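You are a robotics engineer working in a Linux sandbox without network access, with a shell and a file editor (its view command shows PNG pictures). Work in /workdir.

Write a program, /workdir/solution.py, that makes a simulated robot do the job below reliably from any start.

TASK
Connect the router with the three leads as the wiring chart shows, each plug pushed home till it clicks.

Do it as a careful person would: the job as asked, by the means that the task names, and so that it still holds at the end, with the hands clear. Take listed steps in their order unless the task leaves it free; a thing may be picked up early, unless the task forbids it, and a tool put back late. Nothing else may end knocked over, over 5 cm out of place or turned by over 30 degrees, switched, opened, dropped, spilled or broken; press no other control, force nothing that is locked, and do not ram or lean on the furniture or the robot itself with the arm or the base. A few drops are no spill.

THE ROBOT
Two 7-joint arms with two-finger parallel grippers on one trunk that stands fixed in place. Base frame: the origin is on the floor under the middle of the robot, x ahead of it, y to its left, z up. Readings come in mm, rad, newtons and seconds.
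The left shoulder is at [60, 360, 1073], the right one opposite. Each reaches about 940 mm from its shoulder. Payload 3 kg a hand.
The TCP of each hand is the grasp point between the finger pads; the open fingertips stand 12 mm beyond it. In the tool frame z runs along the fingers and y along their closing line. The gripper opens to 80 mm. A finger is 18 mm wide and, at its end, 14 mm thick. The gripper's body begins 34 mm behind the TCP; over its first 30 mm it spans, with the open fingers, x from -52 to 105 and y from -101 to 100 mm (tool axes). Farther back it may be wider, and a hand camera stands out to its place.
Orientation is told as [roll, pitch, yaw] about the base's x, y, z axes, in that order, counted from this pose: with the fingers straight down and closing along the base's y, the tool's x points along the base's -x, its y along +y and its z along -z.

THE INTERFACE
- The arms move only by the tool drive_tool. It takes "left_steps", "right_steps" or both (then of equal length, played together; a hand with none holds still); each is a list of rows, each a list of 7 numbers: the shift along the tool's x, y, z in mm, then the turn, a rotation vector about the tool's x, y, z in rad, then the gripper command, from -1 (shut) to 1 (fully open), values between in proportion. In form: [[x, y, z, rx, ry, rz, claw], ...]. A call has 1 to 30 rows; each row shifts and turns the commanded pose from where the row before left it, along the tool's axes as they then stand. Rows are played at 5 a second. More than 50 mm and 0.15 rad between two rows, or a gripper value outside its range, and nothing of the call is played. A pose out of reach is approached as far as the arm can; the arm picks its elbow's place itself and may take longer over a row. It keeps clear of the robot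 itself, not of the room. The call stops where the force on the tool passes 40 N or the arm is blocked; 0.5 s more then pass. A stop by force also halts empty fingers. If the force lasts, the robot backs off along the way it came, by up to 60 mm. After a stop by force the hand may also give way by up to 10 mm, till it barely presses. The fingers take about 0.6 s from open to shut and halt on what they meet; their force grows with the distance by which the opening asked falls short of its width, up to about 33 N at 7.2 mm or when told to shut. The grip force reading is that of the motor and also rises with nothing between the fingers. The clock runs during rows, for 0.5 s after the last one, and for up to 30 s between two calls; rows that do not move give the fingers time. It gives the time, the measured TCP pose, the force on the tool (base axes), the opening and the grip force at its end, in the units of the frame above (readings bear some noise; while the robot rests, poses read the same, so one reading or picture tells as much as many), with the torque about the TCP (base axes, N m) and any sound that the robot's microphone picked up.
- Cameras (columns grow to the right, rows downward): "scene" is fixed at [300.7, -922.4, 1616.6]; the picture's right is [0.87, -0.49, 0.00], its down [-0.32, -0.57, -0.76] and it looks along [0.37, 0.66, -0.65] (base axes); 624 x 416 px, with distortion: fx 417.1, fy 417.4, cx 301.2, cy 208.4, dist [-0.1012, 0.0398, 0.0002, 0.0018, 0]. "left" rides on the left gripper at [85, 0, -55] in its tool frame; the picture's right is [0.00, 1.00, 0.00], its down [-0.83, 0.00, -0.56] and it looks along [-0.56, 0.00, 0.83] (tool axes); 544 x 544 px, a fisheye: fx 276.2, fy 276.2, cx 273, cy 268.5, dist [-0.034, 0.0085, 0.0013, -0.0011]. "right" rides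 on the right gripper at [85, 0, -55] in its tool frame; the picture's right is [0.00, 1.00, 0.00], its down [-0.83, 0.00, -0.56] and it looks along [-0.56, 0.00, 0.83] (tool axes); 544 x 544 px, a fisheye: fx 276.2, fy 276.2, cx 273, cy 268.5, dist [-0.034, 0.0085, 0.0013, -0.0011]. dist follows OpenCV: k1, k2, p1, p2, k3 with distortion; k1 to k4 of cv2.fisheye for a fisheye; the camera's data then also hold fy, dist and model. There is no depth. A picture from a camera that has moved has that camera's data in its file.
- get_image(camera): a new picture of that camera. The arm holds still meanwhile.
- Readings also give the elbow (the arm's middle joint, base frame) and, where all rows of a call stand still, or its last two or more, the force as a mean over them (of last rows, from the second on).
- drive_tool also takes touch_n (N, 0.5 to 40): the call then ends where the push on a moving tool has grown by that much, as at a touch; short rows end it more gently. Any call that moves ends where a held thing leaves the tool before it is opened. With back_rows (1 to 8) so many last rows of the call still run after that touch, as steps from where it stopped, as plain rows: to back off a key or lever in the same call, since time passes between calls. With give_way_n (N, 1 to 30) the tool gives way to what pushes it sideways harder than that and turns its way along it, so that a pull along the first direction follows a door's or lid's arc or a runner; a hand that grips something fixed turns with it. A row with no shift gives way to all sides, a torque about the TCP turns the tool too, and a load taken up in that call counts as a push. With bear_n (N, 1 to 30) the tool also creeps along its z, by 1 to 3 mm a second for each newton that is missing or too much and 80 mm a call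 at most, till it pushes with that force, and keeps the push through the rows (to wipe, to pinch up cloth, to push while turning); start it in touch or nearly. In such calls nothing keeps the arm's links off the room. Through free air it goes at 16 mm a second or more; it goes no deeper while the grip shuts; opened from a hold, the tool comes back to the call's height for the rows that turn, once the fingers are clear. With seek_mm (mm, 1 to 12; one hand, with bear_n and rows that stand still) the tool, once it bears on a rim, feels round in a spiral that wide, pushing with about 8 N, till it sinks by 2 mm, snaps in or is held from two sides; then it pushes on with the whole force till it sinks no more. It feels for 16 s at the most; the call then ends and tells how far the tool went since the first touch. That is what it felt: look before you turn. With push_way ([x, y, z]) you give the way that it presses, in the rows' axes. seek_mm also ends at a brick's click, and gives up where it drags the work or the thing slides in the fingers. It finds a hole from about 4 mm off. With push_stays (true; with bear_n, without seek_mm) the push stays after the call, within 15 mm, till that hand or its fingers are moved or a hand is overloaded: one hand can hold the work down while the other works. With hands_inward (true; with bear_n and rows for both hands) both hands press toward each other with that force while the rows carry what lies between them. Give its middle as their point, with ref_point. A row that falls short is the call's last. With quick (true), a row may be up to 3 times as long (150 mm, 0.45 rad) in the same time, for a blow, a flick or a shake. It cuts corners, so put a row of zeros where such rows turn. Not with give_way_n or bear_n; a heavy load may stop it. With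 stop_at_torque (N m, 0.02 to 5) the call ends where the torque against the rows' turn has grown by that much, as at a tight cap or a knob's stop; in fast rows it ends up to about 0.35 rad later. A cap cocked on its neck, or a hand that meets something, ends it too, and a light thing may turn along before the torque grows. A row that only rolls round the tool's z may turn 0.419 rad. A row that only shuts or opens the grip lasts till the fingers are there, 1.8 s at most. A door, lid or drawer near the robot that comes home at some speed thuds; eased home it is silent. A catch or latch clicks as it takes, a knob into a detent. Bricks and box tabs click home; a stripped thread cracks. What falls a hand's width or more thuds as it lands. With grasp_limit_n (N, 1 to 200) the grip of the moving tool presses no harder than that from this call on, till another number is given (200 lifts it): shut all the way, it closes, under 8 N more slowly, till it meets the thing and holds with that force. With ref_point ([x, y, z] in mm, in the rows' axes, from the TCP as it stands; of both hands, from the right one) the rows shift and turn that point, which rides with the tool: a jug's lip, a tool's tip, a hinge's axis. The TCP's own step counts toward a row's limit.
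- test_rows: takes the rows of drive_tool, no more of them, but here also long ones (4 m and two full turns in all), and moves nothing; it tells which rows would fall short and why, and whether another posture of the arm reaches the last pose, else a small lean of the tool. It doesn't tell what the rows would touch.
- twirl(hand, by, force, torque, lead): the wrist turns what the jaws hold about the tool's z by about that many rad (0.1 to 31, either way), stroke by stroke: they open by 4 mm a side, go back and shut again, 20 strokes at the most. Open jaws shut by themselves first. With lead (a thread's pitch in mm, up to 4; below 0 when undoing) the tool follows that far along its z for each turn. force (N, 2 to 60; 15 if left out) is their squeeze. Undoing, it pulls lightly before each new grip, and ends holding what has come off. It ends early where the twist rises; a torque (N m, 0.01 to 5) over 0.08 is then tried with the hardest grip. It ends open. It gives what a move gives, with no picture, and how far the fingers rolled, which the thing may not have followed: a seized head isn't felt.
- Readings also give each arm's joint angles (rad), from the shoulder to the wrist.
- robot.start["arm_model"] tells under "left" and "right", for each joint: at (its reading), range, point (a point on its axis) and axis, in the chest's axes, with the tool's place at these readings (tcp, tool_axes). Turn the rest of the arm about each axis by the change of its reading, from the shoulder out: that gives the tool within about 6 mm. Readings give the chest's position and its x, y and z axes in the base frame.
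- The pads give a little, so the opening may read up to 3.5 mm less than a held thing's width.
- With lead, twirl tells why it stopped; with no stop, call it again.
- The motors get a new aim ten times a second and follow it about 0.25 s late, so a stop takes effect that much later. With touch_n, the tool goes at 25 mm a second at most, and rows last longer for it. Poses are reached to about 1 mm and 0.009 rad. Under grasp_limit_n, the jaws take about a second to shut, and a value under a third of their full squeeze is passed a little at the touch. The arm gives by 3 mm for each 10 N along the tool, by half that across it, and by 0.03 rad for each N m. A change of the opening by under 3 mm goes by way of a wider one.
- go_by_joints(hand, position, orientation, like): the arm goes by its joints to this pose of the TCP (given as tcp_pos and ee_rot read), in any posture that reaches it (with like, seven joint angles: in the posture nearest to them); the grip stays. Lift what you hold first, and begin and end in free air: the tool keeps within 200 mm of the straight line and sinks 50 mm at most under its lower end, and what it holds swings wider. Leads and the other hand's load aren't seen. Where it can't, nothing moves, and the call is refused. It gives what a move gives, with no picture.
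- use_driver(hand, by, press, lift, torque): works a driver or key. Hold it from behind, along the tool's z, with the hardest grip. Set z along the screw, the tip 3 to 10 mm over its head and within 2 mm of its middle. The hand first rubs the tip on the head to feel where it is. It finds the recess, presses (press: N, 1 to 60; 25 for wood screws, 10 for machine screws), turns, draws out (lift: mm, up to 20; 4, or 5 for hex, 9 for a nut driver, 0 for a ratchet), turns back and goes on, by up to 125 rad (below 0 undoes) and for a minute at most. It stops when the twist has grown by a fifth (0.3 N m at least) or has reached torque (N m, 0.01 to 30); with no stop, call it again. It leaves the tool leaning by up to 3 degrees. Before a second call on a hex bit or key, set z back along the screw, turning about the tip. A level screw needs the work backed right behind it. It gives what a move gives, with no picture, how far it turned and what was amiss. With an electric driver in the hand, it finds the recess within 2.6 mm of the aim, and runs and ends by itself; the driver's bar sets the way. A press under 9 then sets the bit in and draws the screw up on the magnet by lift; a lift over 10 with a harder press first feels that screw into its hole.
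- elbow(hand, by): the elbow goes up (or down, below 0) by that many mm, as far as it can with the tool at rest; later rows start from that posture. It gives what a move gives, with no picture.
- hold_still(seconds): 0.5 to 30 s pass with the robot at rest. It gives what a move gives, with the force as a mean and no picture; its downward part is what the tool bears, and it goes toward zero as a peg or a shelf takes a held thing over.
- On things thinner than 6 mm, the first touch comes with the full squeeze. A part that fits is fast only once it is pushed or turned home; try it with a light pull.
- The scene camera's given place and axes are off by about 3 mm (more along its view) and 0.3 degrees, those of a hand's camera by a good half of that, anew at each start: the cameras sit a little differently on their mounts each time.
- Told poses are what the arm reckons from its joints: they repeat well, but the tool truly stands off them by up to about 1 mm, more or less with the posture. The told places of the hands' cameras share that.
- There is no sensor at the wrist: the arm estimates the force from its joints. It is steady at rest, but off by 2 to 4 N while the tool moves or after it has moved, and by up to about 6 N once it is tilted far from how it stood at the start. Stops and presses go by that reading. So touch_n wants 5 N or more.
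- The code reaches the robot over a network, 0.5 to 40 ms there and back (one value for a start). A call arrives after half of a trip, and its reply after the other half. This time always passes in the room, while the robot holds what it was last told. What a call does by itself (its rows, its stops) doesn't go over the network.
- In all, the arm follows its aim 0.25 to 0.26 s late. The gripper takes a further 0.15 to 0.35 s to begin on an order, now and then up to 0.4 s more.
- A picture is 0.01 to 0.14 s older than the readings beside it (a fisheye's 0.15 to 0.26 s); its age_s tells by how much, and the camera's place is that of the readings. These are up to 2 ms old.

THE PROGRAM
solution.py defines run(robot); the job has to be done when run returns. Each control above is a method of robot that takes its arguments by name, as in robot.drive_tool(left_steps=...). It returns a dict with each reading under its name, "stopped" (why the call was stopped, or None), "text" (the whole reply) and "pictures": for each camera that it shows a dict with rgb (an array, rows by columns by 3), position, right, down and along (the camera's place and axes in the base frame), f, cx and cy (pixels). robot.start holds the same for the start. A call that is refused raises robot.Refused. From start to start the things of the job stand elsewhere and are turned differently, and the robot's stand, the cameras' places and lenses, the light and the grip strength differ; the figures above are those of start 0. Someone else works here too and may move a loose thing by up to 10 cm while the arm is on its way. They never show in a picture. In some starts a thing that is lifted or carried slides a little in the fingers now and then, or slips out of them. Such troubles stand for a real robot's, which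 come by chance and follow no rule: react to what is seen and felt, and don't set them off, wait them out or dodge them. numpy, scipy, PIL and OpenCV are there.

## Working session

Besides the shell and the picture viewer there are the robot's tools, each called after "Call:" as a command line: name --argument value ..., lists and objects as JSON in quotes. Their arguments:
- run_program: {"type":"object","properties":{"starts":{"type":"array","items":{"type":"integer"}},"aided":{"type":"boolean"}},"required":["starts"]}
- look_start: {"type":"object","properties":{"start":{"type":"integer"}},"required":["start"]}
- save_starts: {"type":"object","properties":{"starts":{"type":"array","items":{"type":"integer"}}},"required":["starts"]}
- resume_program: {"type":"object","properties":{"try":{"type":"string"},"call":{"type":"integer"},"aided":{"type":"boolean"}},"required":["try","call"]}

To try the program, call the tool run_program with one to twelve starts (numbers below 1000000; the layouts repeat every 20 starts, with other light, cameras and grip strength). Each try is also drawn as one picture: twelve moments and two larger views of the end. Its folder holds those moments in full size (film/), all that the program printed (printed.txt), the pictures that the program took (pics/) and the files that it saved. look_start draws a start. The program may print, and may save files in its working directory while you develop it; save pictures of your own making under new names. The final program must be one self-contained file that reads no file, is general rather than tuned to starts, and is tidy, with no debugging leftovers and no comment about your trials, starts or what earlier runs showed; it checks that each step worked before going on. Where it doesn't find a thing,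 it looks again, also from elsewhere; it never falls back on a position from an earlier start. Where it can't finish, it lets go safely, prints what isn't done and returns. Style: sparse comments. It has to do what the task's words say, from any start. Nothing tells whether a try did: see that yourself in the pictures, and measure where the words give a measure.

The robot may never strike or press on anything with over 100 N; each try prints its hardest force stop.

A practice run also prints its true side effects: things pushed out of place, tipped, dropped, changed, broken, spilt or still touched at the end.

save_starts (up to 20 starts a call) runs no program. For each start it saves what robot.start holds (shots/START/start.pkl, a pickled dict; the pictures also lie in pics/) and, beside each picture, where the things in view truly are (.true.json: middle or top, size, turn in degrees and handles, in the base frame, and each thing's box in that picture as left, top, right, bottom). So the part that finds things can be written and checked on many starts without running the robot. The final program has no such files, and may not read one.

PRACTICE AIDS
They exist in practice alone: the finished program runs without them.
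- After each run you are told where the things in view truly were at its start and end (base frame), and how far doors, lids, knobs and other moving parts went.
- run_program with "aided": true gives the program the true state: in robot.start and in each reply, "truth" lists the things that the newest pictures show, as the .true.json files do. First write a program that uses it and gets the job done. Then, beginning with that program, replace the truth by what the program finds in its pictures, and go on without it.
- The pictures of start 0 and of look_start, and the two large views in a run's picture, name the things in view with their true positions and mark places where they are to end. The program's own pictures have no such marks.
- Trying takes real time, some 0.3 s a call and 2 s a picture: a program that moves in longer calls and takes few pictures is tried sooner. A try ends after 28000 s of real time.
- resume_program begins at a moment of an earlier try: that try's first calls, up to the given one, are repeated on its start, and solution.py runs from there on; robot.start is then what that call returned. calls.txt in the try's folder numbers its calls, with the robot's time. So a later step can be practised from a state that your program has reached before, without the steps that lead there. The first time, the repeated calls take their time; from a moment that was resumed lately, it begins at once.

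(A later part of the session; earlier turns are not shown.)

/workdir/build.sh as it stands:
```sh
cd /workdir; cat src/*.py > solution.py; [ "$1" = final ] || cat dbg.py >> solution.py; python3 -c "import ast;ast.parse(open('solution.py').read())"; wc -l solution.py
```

```bash
cd /workdir && cat src/a_geo.py src/d_arms.py src/e_plan.py dbg.py
```

```text
"""Plugs the three leads into the router and its devices, one hand to each end of a lead."""
from dataclasses import dataclass

import cv2
import numpy as np
from scipy import ndimage
from scipy.optimize import least_squares
from scipy.sparse import coo_matrix
from scipy.sparse.csgraph import dijkstra
from scipy.spatial.transform import Rotation

HANDS = ("left", "right")
SIDE = {"left": 1, "right": -1}
OTHER = {"left": "right", "right": "left"}
X, Y, Z = np.eye(3)
DOWN = np.diag([-1.0, 1.0, -1.0])

# Board frame, in mm: origin in the mouth of LAN 1, x away from the robot, y along the sockets, z up.
SOCKETS = {"modem LAN": 132.0, "WAN": 48.0, "LAN 1": 0.0, "LAN 2": -48.0, "POWER": -96.0,
           "media LAN": -180.0, "OUT": -272.0}
ROUND = ("POWER", "OUT")
CHART = {"blue": ("modem LAN", "WAN"), "yellow": ("LAN 1", "media LAN"), "black": ("POWER", "OUT")}
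TABLE = -46.0


def spin(vector):
    return Rotation.from_rotvec(vector).as_matrix()


def turn(axis, degrees):
    return spin(axis * np.radians(degrees))


def unit(vector):
    return vector / np.linalg.norm(vector, axis=-1, keepdims=True)


def grid(xs, ys, z):
    return np.stack(np.broadcast_arrays(xs[:, None], ys[None, :], float(z)), -1)


def blur(image, sigma):
    return cv2.GaussianBlur(image, (0, 0), sigma)


@dataclass
class Frame:
    """A place and three axes (columns)."""
    origin: np.ndarray
    axes: np.ndarray

    def __matmul__(self, other):
        if isinstance(other, Frame):
            return Frame(self @ other.origin, self.axes @ other.axes)
        return np.asarray(other, float) @ self.axes.T + self.origin

    def inverse(self):
        return Frame(-self.origin @ self.axes, self.axes.T)

    def shifted(self, by):
        return Frame(self.origin + by, self.axes)


def nudge(values):
    return Frame(np.array(values[:3], float), spin(values[3:6]))


def upright(x, y, z, yaw):
    return Frame(np.array([x, y, z], float), spin(Z * yaw))


class View:
    """A hand camera's picture; `camera` is its pose in the frame that the caller works in."""

    def __init__(self, hand, picture, tool, opening):
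        self.hand, self.rgb = hand, np.asarray(picture["rgb"], np.float32)
        axes = np.array([picture["right"], picture["down"], picture["along"]], float).T
        self.told = Frame(np.array(picture["position"], float), Rotation.from_matrix(axes).as_matrix())
        self.camera = self.told
        self.focal = np.array([picture["f"], picture["fy"]])
        self.centre = np.array([picture["cx"], picture["cy"]])
        self.lens = np.r_[picture["dist"][::-1], 1.0]
        rows, columns = np.indices(self.rgb.shape[:2])
        angle = np.hypot(columns - self.centre[0], rows - self.centre[1]) / self.focal[0]
        self.free = np.uint8((angle < 1.03) & (rows < self.project(tool @ [30, 0, -30])[1]))
        for side in (1, -1):
            finger = [[x, side * (opening / 2 + y), z] for x in (-11, 11) for y, z in
                      ((0.5, 14), (17, 14), (34, -15), (34, -34), (0.5, -34))]
            cv2.fillConvexPoly(self.free, cv2.convexHull(self.project(tool @ finger).astype(np.int32)), 0)
        self.free = np.pad(self.free[2:-2, 2:-2], 2)

    def project(self, points, camera=None):
        local = (camera or self.camera).inverse() @ points
        radius = np.hypot(local[..., :1], local[..., 1:2]) + 1e-9
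        angle = np.arctan2(radius, local[..., 2:])
        return self.centre + self.focal * local[..., :2] * angle * np.polyval(self.lens, angle ** 2) / radius

    def rays(self, pixels):
        flat = (pixels - self.centre) / self.focal
        angle = bent = np.linalg.norm(flat, axis=-1, keepdims=True) + 1e-9
        for _ in range(8):
            angle = bent / np.polyval(self.lens, angle ** 2)
        return np.concatenate([flat * np.sin(angle) / bent, np.cos(angle)], -1) @ self.camera.axes.T

    def sample(self, points, image=None):
        pixels = self.project(points).astype(np.float32)
        values = cv2.remap(self.rgb if image is None else image, pixels[..., 0], pixels[..., 1], cv2.INTER_LINEAR)
        return values, cv2.remap(self.free, pixels[..., 0], pixels[..., 1], cv2.INTER_NEAREST) > 0

    def grain(self, points):
        """About how many mm of a level surface a pixel covers."""
        offset = self.camera.origin - points
        return (offset ** 2).sum(-1) / np.maximum(np.abs(offset[..., 2]), 1) / self.focal[0]


class Trouble(Exception):
    """A step that did not work."""


def angle_between(first, second):
    return Rotation.from_matrix(first.axes.T @ second.axes).magnitude()


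class Arms:
    """The robot, with poses and views in the board frame once that is known.

    `held` gives, for each hand with a plug, the tool's pose in that plug's frame.
    """

    def __init__(self, robot):
        self.robot, self.state = robot, dict(robot.start)
        self.board = upright(0, 0, 0, 0)
        self.mounts = {hand: upright(0, 0, 0, 0) for hand in HANDS}
        self.opening = {hand: 80.0 for hand in HANDS}
        self.held, self.wood, self.at_rest = {}, {}, True

    def tool(self, hand):
        axes = Rotation.from_euler("xyz", self.state[hand + "_ee_rot"]).as_matrix() @ DOWN
        return self.board.inverse() @ Frame(np.array(self.state[hand + "_tcp_pos"], float), axes)

    def width(self, hand):
        return self.state[hand + "_grip_width"]

    def raw_view(self, hand, picture=None):
        if not self.at_rest:
            self.state.update(self.robot.hold_still(seconds=0.5))
            self.at_rest = True
        picture = picture or self.robot.get_image(camera=hand)["pictures"][hand]
        return View(hand, picture, self.board @ self.tool(hand), self.width(hand))

    def look(self, hand):
        view = self.raw_view(hand)
        view.camera = self.board.inverse() @ view.told @ self.mounts[hand]
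        self.wood[hand] = add_colours(view, self.wood.get(hand))
        return view

    def rows(self, goals, step, swing=0.14):
        """Rows that take the hands straight to their goals, all together."""
        ways = {hand: self.tool(hand).inverse() @ goal for hand, goal in goals.items()}
        turns = {hand: Rotation.from_matrix(way.axes).as_rotvec() for hand, way in ways.items()}
        count = max(max(np.linalg.norm(ways[hand].origin) / step, np.linalg.norm(turns[hand]) / swing) for hand in ways)
        count = min(int(count) + 1, 30)
        return {hand + "_steps": [[*(way.origin @ spin(turns[hand] * k / count) / count).tolist(),
                                   *(turns[hand] / count).tolist(), self.opening[hand] / 40 - 1] for k in range(count)]
                for hand, way in ways.items()}

    def drive(self, **arguments):
        reply = self.robot.drive_tool(**arguments)
        self.state.update(reply)
        self.at_rest = False
        for hand in list(self.held):
            if self.width(hand) < 10.5:
                self.let_go(hand)
                raise Trouble(f"the plug slipped out of the {hand} hand")
        return reply

    def move(self, *legs, step=40.0):
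        """Goes through the legs, each a dict of hand to pose."""
        for goals in legs:
            if stopped := self.drive(**self.rows(goals, step))["stopped"]:
                raise Trouble(stopped)
            for hand, goal in goals.items():
                if self.miss(hand, goal) > 12 or angle_between(self.tool(hand), goal) > 0.12:
                    raise Trouble(f"the {hand} hand fell short")

    def miss(self, hand, goal):
        return np.linalg.norm(self.tool(hand).origin - goal.origin)

    def lower(self, hand, goal, slack=2.5):
        """Goes the last stretch gently; a touch before its end is trouble."""
        self.drive(**self.rows({hand: goal}, step=12), touch_n=10)
        if self.miss(hand, goal) > slack:
            raise Trouble(f"the {hand} hand met something {self.miss(hand, goal):.0f} mm short")

    def grip(self, hand, opening):
        self.opening[hand] = opening
        self.drive(**{hand + "_steps": [[0, 0, 0, 0, 0, 0, opening / 40 - 1]] * 2})

    def take(self, hand, plug, width):
        self.grip(hand, 0.0)
        if abs(self.width(hand) - width + 0.7) > 1.2:
            self.let_go(hand)
            raise Trouble(f"the {hand} hand did not get the plug squarely")
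        self.held[hand] = plug.inverse() @ self.tool(hand)

    def let_go(self, hand):
        self.held.pop(hand, None)
        self.grip(hand, 26.0)

    def push(self, hand):
        """Presses the held plug down, feeling for the hole; True if it clicks."""
        reply = self.drive(**{hand + "_steps": [[0, 0, 0, 0, 0, 0, -1]] * 3}, bear_n=20, seek_mm=6,
                           push_way=(-Z @ self.tool(hand).axes).tolist())
        return "snap" in str(reply.get("heard"))

    def reaches(self, goals):
        return "stretched" not in self.robot.test_rows(**self.rows(goals, step=60))["text"]


def slanted(degrees):
    """Tool axes over a plug that points along x: fingers leaning towards the nose, camera over the nose."""
    return turn(Y, -degrees) @ np.diag([1.0, -1.0, -1.0])


def heading(pose):
    return np.arctan2(pose.axes[1, 0], pose.axes[0, 0])


def facing(x, y, z, yaw=0, pitch=0):
    return Frame(np.array([x, y, z], float), turn(Z, yaw) @ turn(Y, -pitch) @ DOWN)


def backed(tool, by):
    return tool @ upright(0, 0, -by, 0)


def raised(tool, by=0):
    """A nearly upright pose over a tool at the table; it leaves room for the other hand."""
    return upright(*tool.origin, heading(tool)) @ Frame(np.array([-10.0, 0, 25 + by]), slanted(5))


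def squared(hand, x, y):
    return upright(x, y, LYING, SIDE[hand] * np.pi / 2)


def footprint(plug, back=-24):
    return plug @ grid(np.arange(back, 28, 3.0), np.array([-7.0, 0, 7.0]), 0)


# Tool poses in the plug's frame. OFFER and HALF each cover half of the body, so one hand can pass it to the other.
ABOUT = upright(0, 0, 0, np.pi)
GRASP = Frame(np.array([-4.0, 0, 10.0]), slanted(42))
PINCH = Frame(np.array([0, 0, 12.4]), slanted(0))
HALF = Frame(np.array([-8.0, 0, 12.0]), slanted(42))
OFFER = ABOUT @ HALF
# The shut hand as a rake, in the frame of the fingertips' near edge.
RAKE = Frame(turn(Y, -20) @ DOWN @ [-9, 0, -11.8], turn(Y, -20) @ DOWN)
PALM = np.array([[x, y, z] for x in (-32, 32) for y in np.linspace(-104, 104, 27) for z in (-35, -60, -95)])
FINGER = np.array([[x, y, z] for x in np.linspace(-9, 9, 10) for y in np.linspace(0, 14, 8) for z in (11.8, 5, -3)])
PLAY, FRONT, LENGTH = 10.0, -200.0, 380.0
FAR_END = {"left": np.array([-164.0, 160, LYING]), "right": np.array([-164.0, -350, LYING])}


class Planner:
    """Works out where a hand has room at a lying lead, and how to make room."""

    def __init__(self, lead, holds, filled):
        self.lead, self.holds = lead, holds
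        self.arches = [(SOCKETS[second] - 40, SOCKETS[first] + 40) for first, second in CHART.values()
                       if first in filled or second in filled]

    def room(self, tool, opening):
        """The least height of fingers and palm over what lies or stands under them."""
        finger = FINGER + Y * opening / 2
        points = tool @ np.r_[PALM, finger, finger * [1, -1, 1]]
        x, y, z = points.T
        row = (y > -322) & (y < 182)
        under = [self.lead.heights[cells(points)], 11 * (row & (x > -39.5)), 49 * (row & (x > -34))]
        under += [250 * ((x > -11) & (y > low) & (y < high)) for low, high in self.arches]
        return (z - TABLE - np.max(under, 0)).min()

    def fits(self, tool):
        return self.room(tool, WIDTH[self.lead.colour] + PLAY) >= 0

    def cramped(self):
        return [hand for hand, plug in self.lead.plugs.items() if not self.fits(plug @ self.holds[hand])]

    def pinch(self, hand):
        """The hold from straight above that lets the wrist square the plug up, if there is room for it."""
        plug = self.lead.plugs[hand]
        hold = ABOUT @ PINCH if -90 < np.degrees(SIDE[hand] * heading(plug)) < 55 else PINCH
        return hold if self.fits(plug @ hold) else None

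    def rake_spot(self, edge, highest):
        lift = max(0, 0.5 - self.room(edge @ RAKE, 0))
        return edge.shifted(Z * lift) if edge.origin[2] + lift <= TABLE + highest else None

    def stroke(self, hand, all_the_way=False):
        """Where the fingertips go down behind the plug or its cable, and how far they then draw it."""
        lead, plug = self.lead, self.lead.plugs[hand]
        yaw = heading(plug) % np.pi - np.pi / 2
        shifts = []
        for shift in np.arange(6, plug.origin[0] - FRONT + 1, 3.0):
            if shift > 8 and lead.heights[cells(footprint(plug, -30) - X * shift)].any():
                break
            if self.fits(squared(hand, plug.origin[0] - shift, plug.origin[1]) @ self.holds[hand]):
                shifts.append(shift)
        if not shifts or abs(yaw) > 0.9:
            return None
        way = shifts[-1 if all_the_way else len(shifts) * 3 // 5] / 1.07
        for back in (14, 7, 0):
            behind = upright(*(plug @ (-X * back))[:2], TABLE + 3, yaw) @ upright(WIDTH[lead.colour] / 2 + 3, 0, 0, 0)
            if edge := self.rake_spot(behind, 8.5):
                return edge, way
        path = lead.path[::SIDE[hand]]
        for k in range(45, len(path) // 2, 3):
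            if edge := self.rake_spot(upright(path[k - 16:k + 16, 0].max() + 6, path[k, 1], TABLE + 2, 0), 2.5):
                return edge, min(way + 4, 35.0)
        return None

    def free(self, hand, place):
        return not self.lead.heights[cells(footprint(place))].any() and all(
            self.fits(place.shifted(X * dx) @ upright(0, 0, 0, yaw) @ self.holds[hand])
            for dx, yaw in ((0, 0), (-4, 0), (4, 0), (0, 0.25), (0, -0.25)))

    def places(self, hand, near, cost=lambda place: 0):
        """Places with room for the grasp, the nearest first."""
        places = [squared(hand, x, y) for x in np.arange(FRONT, -144, 4)
                  for y in near[1] + np.arange(-80, 81, 8) if -385 < y < TOP_Y[1] - 25]
        places.sort(key=lambda place: np.linalg.norm(place.origin[:2] - near[:2]) + cost(place))
        return (place for place in places if self.free(hand, place))

    def place_nearby(self, hand):
        """A better place for this plug that leaves the other one where it is."""
        plug, other = self.lead.plugs[hand].origin, self.lead.plugs[OTHER[hand]].origin
        span = np.clip(np.linalg.norm(plug - other), LENGTH - 30, LENGTH - 2)
        return next(self.places(hand, plug, lambda place: 2 * abs(np.linalg.norm(place.origin - other) - span)), None)

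    def place_at_end(self, hand, inward=0):
        """A place for this plug at its end of the table, if possible with room for the one that trails behind."""
        near = FAR_END[hand] - SIDE[hand] * inward * Y
        for place in self.places(hand, near):
            if self.free(OTHER[hand], place @ upright(-LENGTH, 0, 0, np.pi)):
                return place
        return next(self.places(hand, near), squared(hand, *near[:2]))




np.set_printoptions(precision=1, suppress=True, linewidth=250)
_LOG = {'n': 0, 't': 0, 'p': 0}
def log(*a):
    with open('log.txt', 'a') as f:
        print('%3d %5.1f p%d' % (_LOG['n'], _LOG['t'], _LOG['p']), *[round(float(x), 3) if isinstance(x, (float, np.floating)) else x for x in a], file=f)
class _Spy:
    def __init__(s, r): s._r = r; s.start = r.start; s.Refused = r.Refused
    def __getattr__(s, k):
        fn = getattr(s._r, k)
        def call(**kw):
            rep = fn(**kw); _LOG['n'] += 1; _LOG['t'] = rep.get('time', _LOG['t'])
            if k == 'get_image': _LOG['p'] += 1
            if k == 'test_rows': log('   .test', rep['text'][:300])
            elif k != 'get_image':
                hs = [h for h in HANDS if h + '_steps' in kw or kw.get('hand') == h]
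                log('   .' + k[:5], {a: b for a, b in kw.items() if 'steps' not in a and a != 'push_way'} or '', *[f"{h[0]} {rep[h+'_tcp_pos']} w{rep[h+'_grip_width']} F{rep[h+'_ft_force']}" for h in hs], 'STOP ' + str(rep['stopped']) if rep['stopped'] else '', 'HEARD ' + str(rep['heard']) if rep.get('heard') else '')
            if k == 'drive_tool' and 'short' in rep['text']: log('SHORT', [l for l in rep['text'].split(chr(10)) if 'short' in l][0][:220])
            t = rep.get('truth')
            if t and k == 'get_image':
                t = t['things'] if isinstance(t, dict) else t
                log('   .truth', kw['camera'], ' '.join(f"{x['name'][:3]}{[int(c) for c in x['centre']]}y{x['yaw']:.0f}t{x['tilt']}" for x in sorted(t, key=lambda x: x['name']) if 'plug' in x['name'] or 'remote' in x['name']))
            return rep
        return call
_print = print
def print(*a, **k):
    if 'file' in k: return _print(*a, **k)
    log('PRINT', *a); _LOG['pr'] = _LOG.get('pr', 0) + 1
    if _LOG['pr'] < 5 or 'again' not in a[0]: _print(*a, **k)
_run = run
def run(robot):
    _run(_Spy(robot))
```

```bash
cd /workdir && cat src/b_sock.py src/c_lead.py; sh build.sh; cat lg.sh
```

```text
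def hole_shape(x, y, name):
    return np.hypot(x, y) < 3.5 if name in ROUND else (np.abs(x) < 4.75) & (np.abs(y) < 6.75)


def spot_router(views):
    """Rough board frame from the router's four light socket plates, and how well they match."""
    fine = grid(np.arange(-17.75, 22, 0.5), np.arange(-119.75, 72, 0.5), 0)
    pattern = np.zeros(fine.shape[:2], np.float32)
    for name in ("WAN", "LAN 1", "LAN 2", "POWER"):
        x, y = fine[..., 0], fine[..., 1] - SOCKETS[name]
        pattern[(np.abs(x) < 13.5) & (np.abs(y) < 16.5) & ~hole_shape(x, y, name)] = 1
    pattern = blur(cv2.resize(pattern, None, fx=0.25, fy=0.25, interpolation=cv2.INTER_AREA), 0.8)
    xs, ys = np.arange(500, 1100, 2.0), np.arange(-600, 600, 2.0)

    def match(height, yaw):
        frame, total = upright(0, 0, height, np.radians(yaw)), 0
        for view in views:
            grey = view.sample(frame @ grid(xs, ys, 0))[0].mean(-1)
            grey[::2, ::2] += 8
            score = cv2.matchTemplate(grey, pattern, cv2.TM_CCOEFF_NORMED)
            total = total + cv2.dilate(np.clip(score, 0, 1) ** 3, np.ones((3, 3)))
        i, j = np.unravel_index(np.argmax(total), total.shape)
        return total[i, j] / len(views), height, yaw, frame @ upright(xs[i] + 17, ys[j] + 119, 0, 0)

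    def best(trials):
        return max((match(*trial) for trial in trials), key=lambda found: found[0])

    _, height, yaw, _ = best((h, a) for h in range(740, 961, 20) for a in (-8, 0, 8))
    score, _, _, frame = best((height + h, yaw + a) for h in (-12, -6, 0, 6, 12) for a in (-3, 0, 3))
    return frame, score ** (1 / 3)


def find_hole(view, socket, name, reach):
    """Pixel of the dark hole near the socket's frame, or None."""
    if view.grain(socket.origin) > 2.0:
        return None
    step, half_x, half_y = 0.5, 9, 11
    xs, ys = (np.arange(-half - reach, half + reach + 0.1, step) for half in (half_x, half_y))
    patch, shown = view.sample(socket @ grid(xs, ys, 0))
    if not shown[len(xs) // 2 - 16:len(xs) // 2 + 17, len(ys) // 2].all():
        return None
    plate = grid(np.arange(-half_x, half_x + 0.1, step), np.arange(-half_y, half_y + 0.1, step), 0)
    pattern = blur(np.float32(~hole_shape(plate[..., 0], plate[..., 1], name)), 2.5)
    score = cv2.matchTemplate(np.log(patch.mean(-1) + 20), pattern, cv2.TM_CCOEFF_NORMED)
    i, j = np.unravel_index(np.argmax(score), score.shape)
    if score[i, j] < 0.85 or not (0 < i < len(score) - 1 and 0 < j < score.shape[1] - 1):
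        return None
    peak = [k + 0.5 * (a - c) / (a - 2 * b + c) for k, (a, b, c) in
            ((i, score[i - 1:i + 2, j]), (j, score[i, j - 1:j + 2]))]
    return view.project(socket @ [peak[0] * step - reach, peak[1] * step - reach, 0])


def fit_board(views, rough):
    """Board frame, socket places and both cameras' mounting errors, fitted together to the holes."""
    names = list(SOCKETS)
    nominal = np.array([[0, SOCKETS[name], 0] for name in names], float)
    spread = np.r_[[50, 50, 50, 0.5], [2.0, 2.0, 2.0, 0.004, 0.004, 0.004] * 2, [0.4] * 2 * len(names)]

    def unpack(values):
        mounts = {hand: nudge(values[4 + 6 * k:10 + 6 * k]) for k, hand in enumerate(HANDS)}
        return rough @ upright(*values[:4]), mounts, nominal + np.pad(values[16:].reshape(-1, 2), ((0, 0), (0, 1)))

    def errors(values):
        board, mounts, holes = unpack(values)
        misses = [(view.project(board @ holes[seen], view.told @ mounts[view.hand]) - pixels).ravel() / 0.4
                  for view, seen, pixels in sightings]
        return np.concatenate(misses + [values / spread])

    values = np.zeros(len(spread))
    for reach in (14, 5):
        board, mounts, holes = unpack(values)
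        sightings = []
        for view in views:
            view.camera = view.told @ mounts[view.hand]
            found = {k: find_hole(view, board @ upright(*holes[k], 0), name, reach) for k, name in enumerate(names)}
            seen = [k for k, pixel in found.items() if pixel is not None]
            if seen:
                sightings.append((view, seen, np.array([found[k] for k in seen])))
        counts = np.bincount([k for _, seen, _ in sightings for k in seen], minlength=len(names))
        if counts.min() < 2:
            return None
        fit = least_squares(errors, values, x_scale=spread, loss="soft_l1", f_scale=2.0)
        values = fit.x
    if np.median(np.abs(fit.fun[:-len(spread)])) > 2:
        return None
    board, mounts, holes = unpack(values)
    return board, mounts, dict(zip(names, holes))


def box(x0, x1, half_y, half_z, bevel=0.0):
    return np.array([[x - np.sign(x) * bevel * i, y * (half_y - bevel * j), z * (half_z - bevel * k)]
                     for x in (x0, x1) for y in (-1, 1) for z in (-1, 1) for i, j, k in 1 - np.eye(3)])


def cone(x0, radius0, x1, radius1):
    ring = np.array([[np.cos(a), np.sin(a)] for a in np.arange(8) * np.pi / 4])
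    return np.r_[np.c_[[x0] * 8, ring * radius0], np.c_[[x1] * 8, ring * radius1]]


# Plug frame: origin in the middle of the body, x towards the nose, z up while it lies.
WIDTH = {"blue": 15.0, "yellow": 15.0, "black": 13.0}
NOSE = {"blue": 13.0, "yellow": 13.0, "black": 10.0}
HALF_BODY, LYING = 14.0, TABLE + 6.5
RELIEF = cone(-HALF_BODY, 4.4, -24, 3.0)
MAP_X, MAP_Y = np.arange(-240, -36, 1.0), np.arange(-540, 230, 1.0)
TOP_X, TOP_Y = (-216, -38), (-540, 208)


def ramp(values, low, high):
    return np.clip((values - low) / (high - low), 0, 1)


def disc(size):
    return cv2.getStructuringElement(cv2.MORPH_ELLIPSE, (size, size))


def add_colours(view, wood):
    """Gives the view a 0..1 map for each lead's colour, judged against the wood; returns the wood's colour."""
    top, shown = view.sample(grid(np.arange(-205, -50, 3.0), np.arange(-420, 195, 3.0), TABLE))
    if shown.mean() > 0.15 and view.camera.origin[2] > 40:
        wood = np.median(top[shown], 0)
    ratio = (view.rgb + 8) / (wood + 8)
    tone = np.log(ratio)
    cold = tone[..., 2] - tone[..., 0]
    green = tone[..., 1] - (tone[..., 0] + tone[..., 2]) / 2
    plain = np.float32((np.abs(cold) < 0.15) & (np.abs(green) < 0.07) & (view.free > 0))
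    light = 1.0
    for sigma, trust in ((45, 0.01), (16, 0.25)):
        light = (blur(plain * ratio[..., 1], sigma) + trust * light) / (blur(plain, sigma) + trust)
    ratio /= light[..., None]
    blue = ramp(cold, 0.55, 1.0)
    black = ramp(1.7 * ratio[..., 0] - 0.7 * ratio[..., 2], 0.72, 0.36) * ramp(ratio[..., 1], 0.85, 0.65)
    black *= (0.65 + 0.35 * ramp(cold, 0, 0.2)) * (1 - cv2.dilate(ramp(cold, 0.7, 1.0), np.ones((3, 3))))
    view.colours = {"blue": blue, "yellow": ramp(green - cold / 2, 0.2, 0.7), "black": black}
    return wood


def outside(pixels, corners):
    """Signed distance of the pixels from the outline round the corners."""
    hull = corners[cv2.convexHull(corners.astype(np.float32), returnPoints=False)[:, 0]]
    edges = np.roll(hull, -1, 0) - hull
    normals = unit(edges[:, ::-1] * [1, -1] + 1e-12)
    return (pixels @ normals.T - (hull * normals).sum(1)).max(1)


def fit_plug(views, colour, guess, free=(0, 1, 5)):
    """Fits the plug's outline to the views in the chosen degrees of freedom; returns its pose and the misfit."""
    body = box(-HALF_BODY, HALF_BODY, WIDTH[colour] / 2 - 0.2, 6.3, bevel=1.2)
    nose = cone(HALF_BODY, 2.8, 24, 2.8) if colour == "black" else box(HALF_BODY, 27, 6.2, 4.2)
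    weight = np.array([1, 1, 1, 0.05, 0.05, 0.05])[list(free)]

    def moved(values):
        full = np.zeros(6)
        full[list(free)] = values * weight
        return guess @ nudge(full)

    def errors(values):
        pose, misses = moved(values), [values * 0.05]
        for view, pixels, seen in patches:
            gap = np.minimum(*(outside(pixels, view.project(pose @ part)) for part in (body, RELIEF)))
            if (pose.inverse() @ view.camera.origin)[0] > HALF_BODY:
                gap = np.maximum(gap, -outside(pixels, view.project(pose @ nose)))
            misses.append(0.5 - 0.5 * np.tanh(gap / softness) - seen)
        return np.concatenate(misses)

    for margin, softness in ((6, 3.0), (3.5, 1.2)):
        patches = []
        for view in views:
            area = np.zeros_like(view.free)
            zone = view.project(guess @ box(-22, HALF_BODY + margin, 7 + margin, 6.5))
            cv2.fillConvexPoly(area, cv2.convexHull(np.clip(zone, -999, 999).astype(np.int32)), 1)
            rows, columns = np.nonzero(area & view.free)
            if len(rows) > max(0.4 * area.sum(), 60):
                patches.append((view, np.c_[columns, rows].astype(float), view.colours[colour][rows, columns]))
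        if not patches:
            return guess, 1.0
        fit = least_squares(errors, np.zeros(len(free)), diff_step=None, max_nfev=15, ftol=1e-3)
        guess = moved(fit.x)
    return guess, np.mean(np.abs(fit.fun) > 0.5) if np.abs(fit.x).max() < 5 else 1.0


def plug_candidates(seen):
    """Plug-like spots of a colour map, best first."""
    offsets = grid(np.arange(-34, 35.0), np.arange(-34, 35.0), 0)
    angles = np.radians(np.arange(0, 360, 10))
    scores = []
    for angle in angles:
        x, y, _ = np.moveaxis(offsets @ spin(Z * angle), -1, 0)
        y = np.abs(y)
        parts = (((np.abs(x) < 12) & (y < 5.5), 1.0), ((-30 < x) & (x < -18) & (y < 2), 0.25),
                 ((-30 < x) & (x < 20) & (11 < y) & (y < 15), -0.7), ((19 < x) & (x < 30) & (y < 7), -0.4),
                 ((-28 < x) & (x < -20) & (6 < y) & (y < 10), -0.3))
        scores.append(cv2.filter2D(seen, -1, np.float32(sum(w * part / part.sum() for part, w in parts))))
    best, which = np.max(scores, 0), np.argmax(scores, 0)
    peaks = np.argwhere((best == cv2.dilate(best, np.ones((31, 31)))) & (best > 0.65))
    peaks = sorted(peaks, key=lambda peak: -best[tuple(peak)])[:5]
    return [upright(MAP_X[i], MAP_Y[j], LYING, angles[which[i, j]]) for i, j in peaks]


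def cells(points):
    return tuple(np.clip(np.rint(points[..., k] - axis[0]), 0, len(axis) - 1).astype(int)
                 for k, axis in enumerate((MAP_X, MAP_Y)))


def trace(seen, first, second):
    """The cheapest way through a colour map from one plug to the other."""
    cost = 1 + 12 * (1 - blur(seen, 1.0)) ** 2
    index = np.arange(cost.size).reshape(cost.shape)
    links = ((index[1:], index[:-1], 1), (index[:, 1:], index[:, :-1], 1),
             (index[1:, 1:], index[:-1, :-1], 1.41), (index[1:, :-1], index[:-1, 1:], 1.41))
    a, b = (np.concatenate([link[k].ravel() for link in links]) for k in (0, 1))
    lengths = np.concatenate([np.full(link[0].size, link[2]) for link in links])
    graph = coo_matrix((lengths * (cost.flat[a] + cost.flat[b]), (a, b)), (cost.size, cost.size))
    start, way = index[cells(second.origin)], [index[cells(first.origin)]]
    before = dijkstra(graph.tocsr(), directed=False, indices=start, return_predecessors=True)[1]
    while way[-1] != start:
        way.append(before[way[-1]])
    i, j = np.unravel_index(way, cost.shape)
    return np.c_[MAP_X[i], MAP_Y[j], np.full(len(i), TABLE)]


@dataclass
class Lead:
    colour: str
    plugs: dict
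    path: np.ndarray
    whole: bool
    covered: bool
    heights: np.ndarray


def colour_maps(views):
    points = grid(MAP_X, MAP_Y, TABLE + 5)
    maps, total = {colour: 0 for colour in CHART}, 1e-12
    for view in views:
        weight = view.sample(points)[1] / view.grain(points) ** 6
        total = total + weight
        for colour in CHART:
            maps[colour] = maps[colour] + weight * view.sample(points, view.colours[colour])[0]
    maps = {colour: np.float32(seen / total) for colour, seen in maps.items()}
    maps["black"] *= (points[..., 0] > TOP_X[0] - 4) & (points[..., 1] < TOP_Y[1])
    return maps


def nearest_view(views, pose):
    return [min(views, key=lambda view: view.grain(pose.origin))]


def obstacles(foreign, ends):
    """Height map of what is in the way, guessed from its breadth."""
    foreign = np.uint8(foreign)
    foreign[MAP_X < TOP_X[0] + 2] = 0
    for end in ends:
        foreign[cells(end @ grid(np.arange(-14, 31, 0.5), np.arange(-8, 8.1, 0.5), 0))] = 0
    return np.max([height * cv2.dilate(cv2.erode(foreign, disc(size)), disc(size + 4))
                   for size, height in ((3, 6.0), (9, 13.5), (21, 18.0))], 0)


def find_lead(views, maps, colour):
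    """What lies on the table of that lead; it is whole if both plugs lie there, pointing outwards."""
    fits = [fit_plug(nearest_view(views, guess), colour, guess) for guess in plug_candidates(maps[colour])]
    ends = sorted([pose for pose, misfit in fits if misfit < 0.13][:2], key=lambda pose: -pose.origin[1])
    hands = HANDS[1:] if len(ends) == 1 and ends[0].origin[1] < -60 else HANDS
    plugs = dict(zip(hands, ends))
    other = np.max([maps[name] for name in CHART if name != colour], 0)
    if len(ends) == 2 and all(SIDE[hand] * plug.axes[1, 0] > 0.5 for hand, plug in plugs.items()):
        path = trace(maps[colour], *ends)
        own = maps[colour][cells(path)]
        off_path = np.ones(other.shape, bool)
        off_path[cells(path)] = False
        gap = ndimage.distance_transform_edt(off_path)
        if np.mean(own > 0.3) > 0.7:
            covered = np.sum((other[cells(path)] > 0.4) & (own < 0.4)) > 1
            foreign = (other > 0.5) & (gap > 4) | (maps[colour] > 0.5) & (gap > 13)
            return Lead(colour, plugs, path, True, covered, obstacles(foreign, ends))
    return Lead(colour, plugs, np.zeros((0, 3)), False, False, obstacles(other > 0.5, ends))


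991 solution.py
# usage: lg.sh rundir [from] [to] [all]
awk -v a=${2:-0} -v b=${3:-9999} '$1>=a && $1<=b' runs/$1/log.txt | { [ -n "$4" ] && cat || grep -v '   \.' ; } | sed 's/array//g; s/np.float64//g; s/  */ /g; s/; the commanded pose is now the measured one//' | cut -c1-${W:-230}
```

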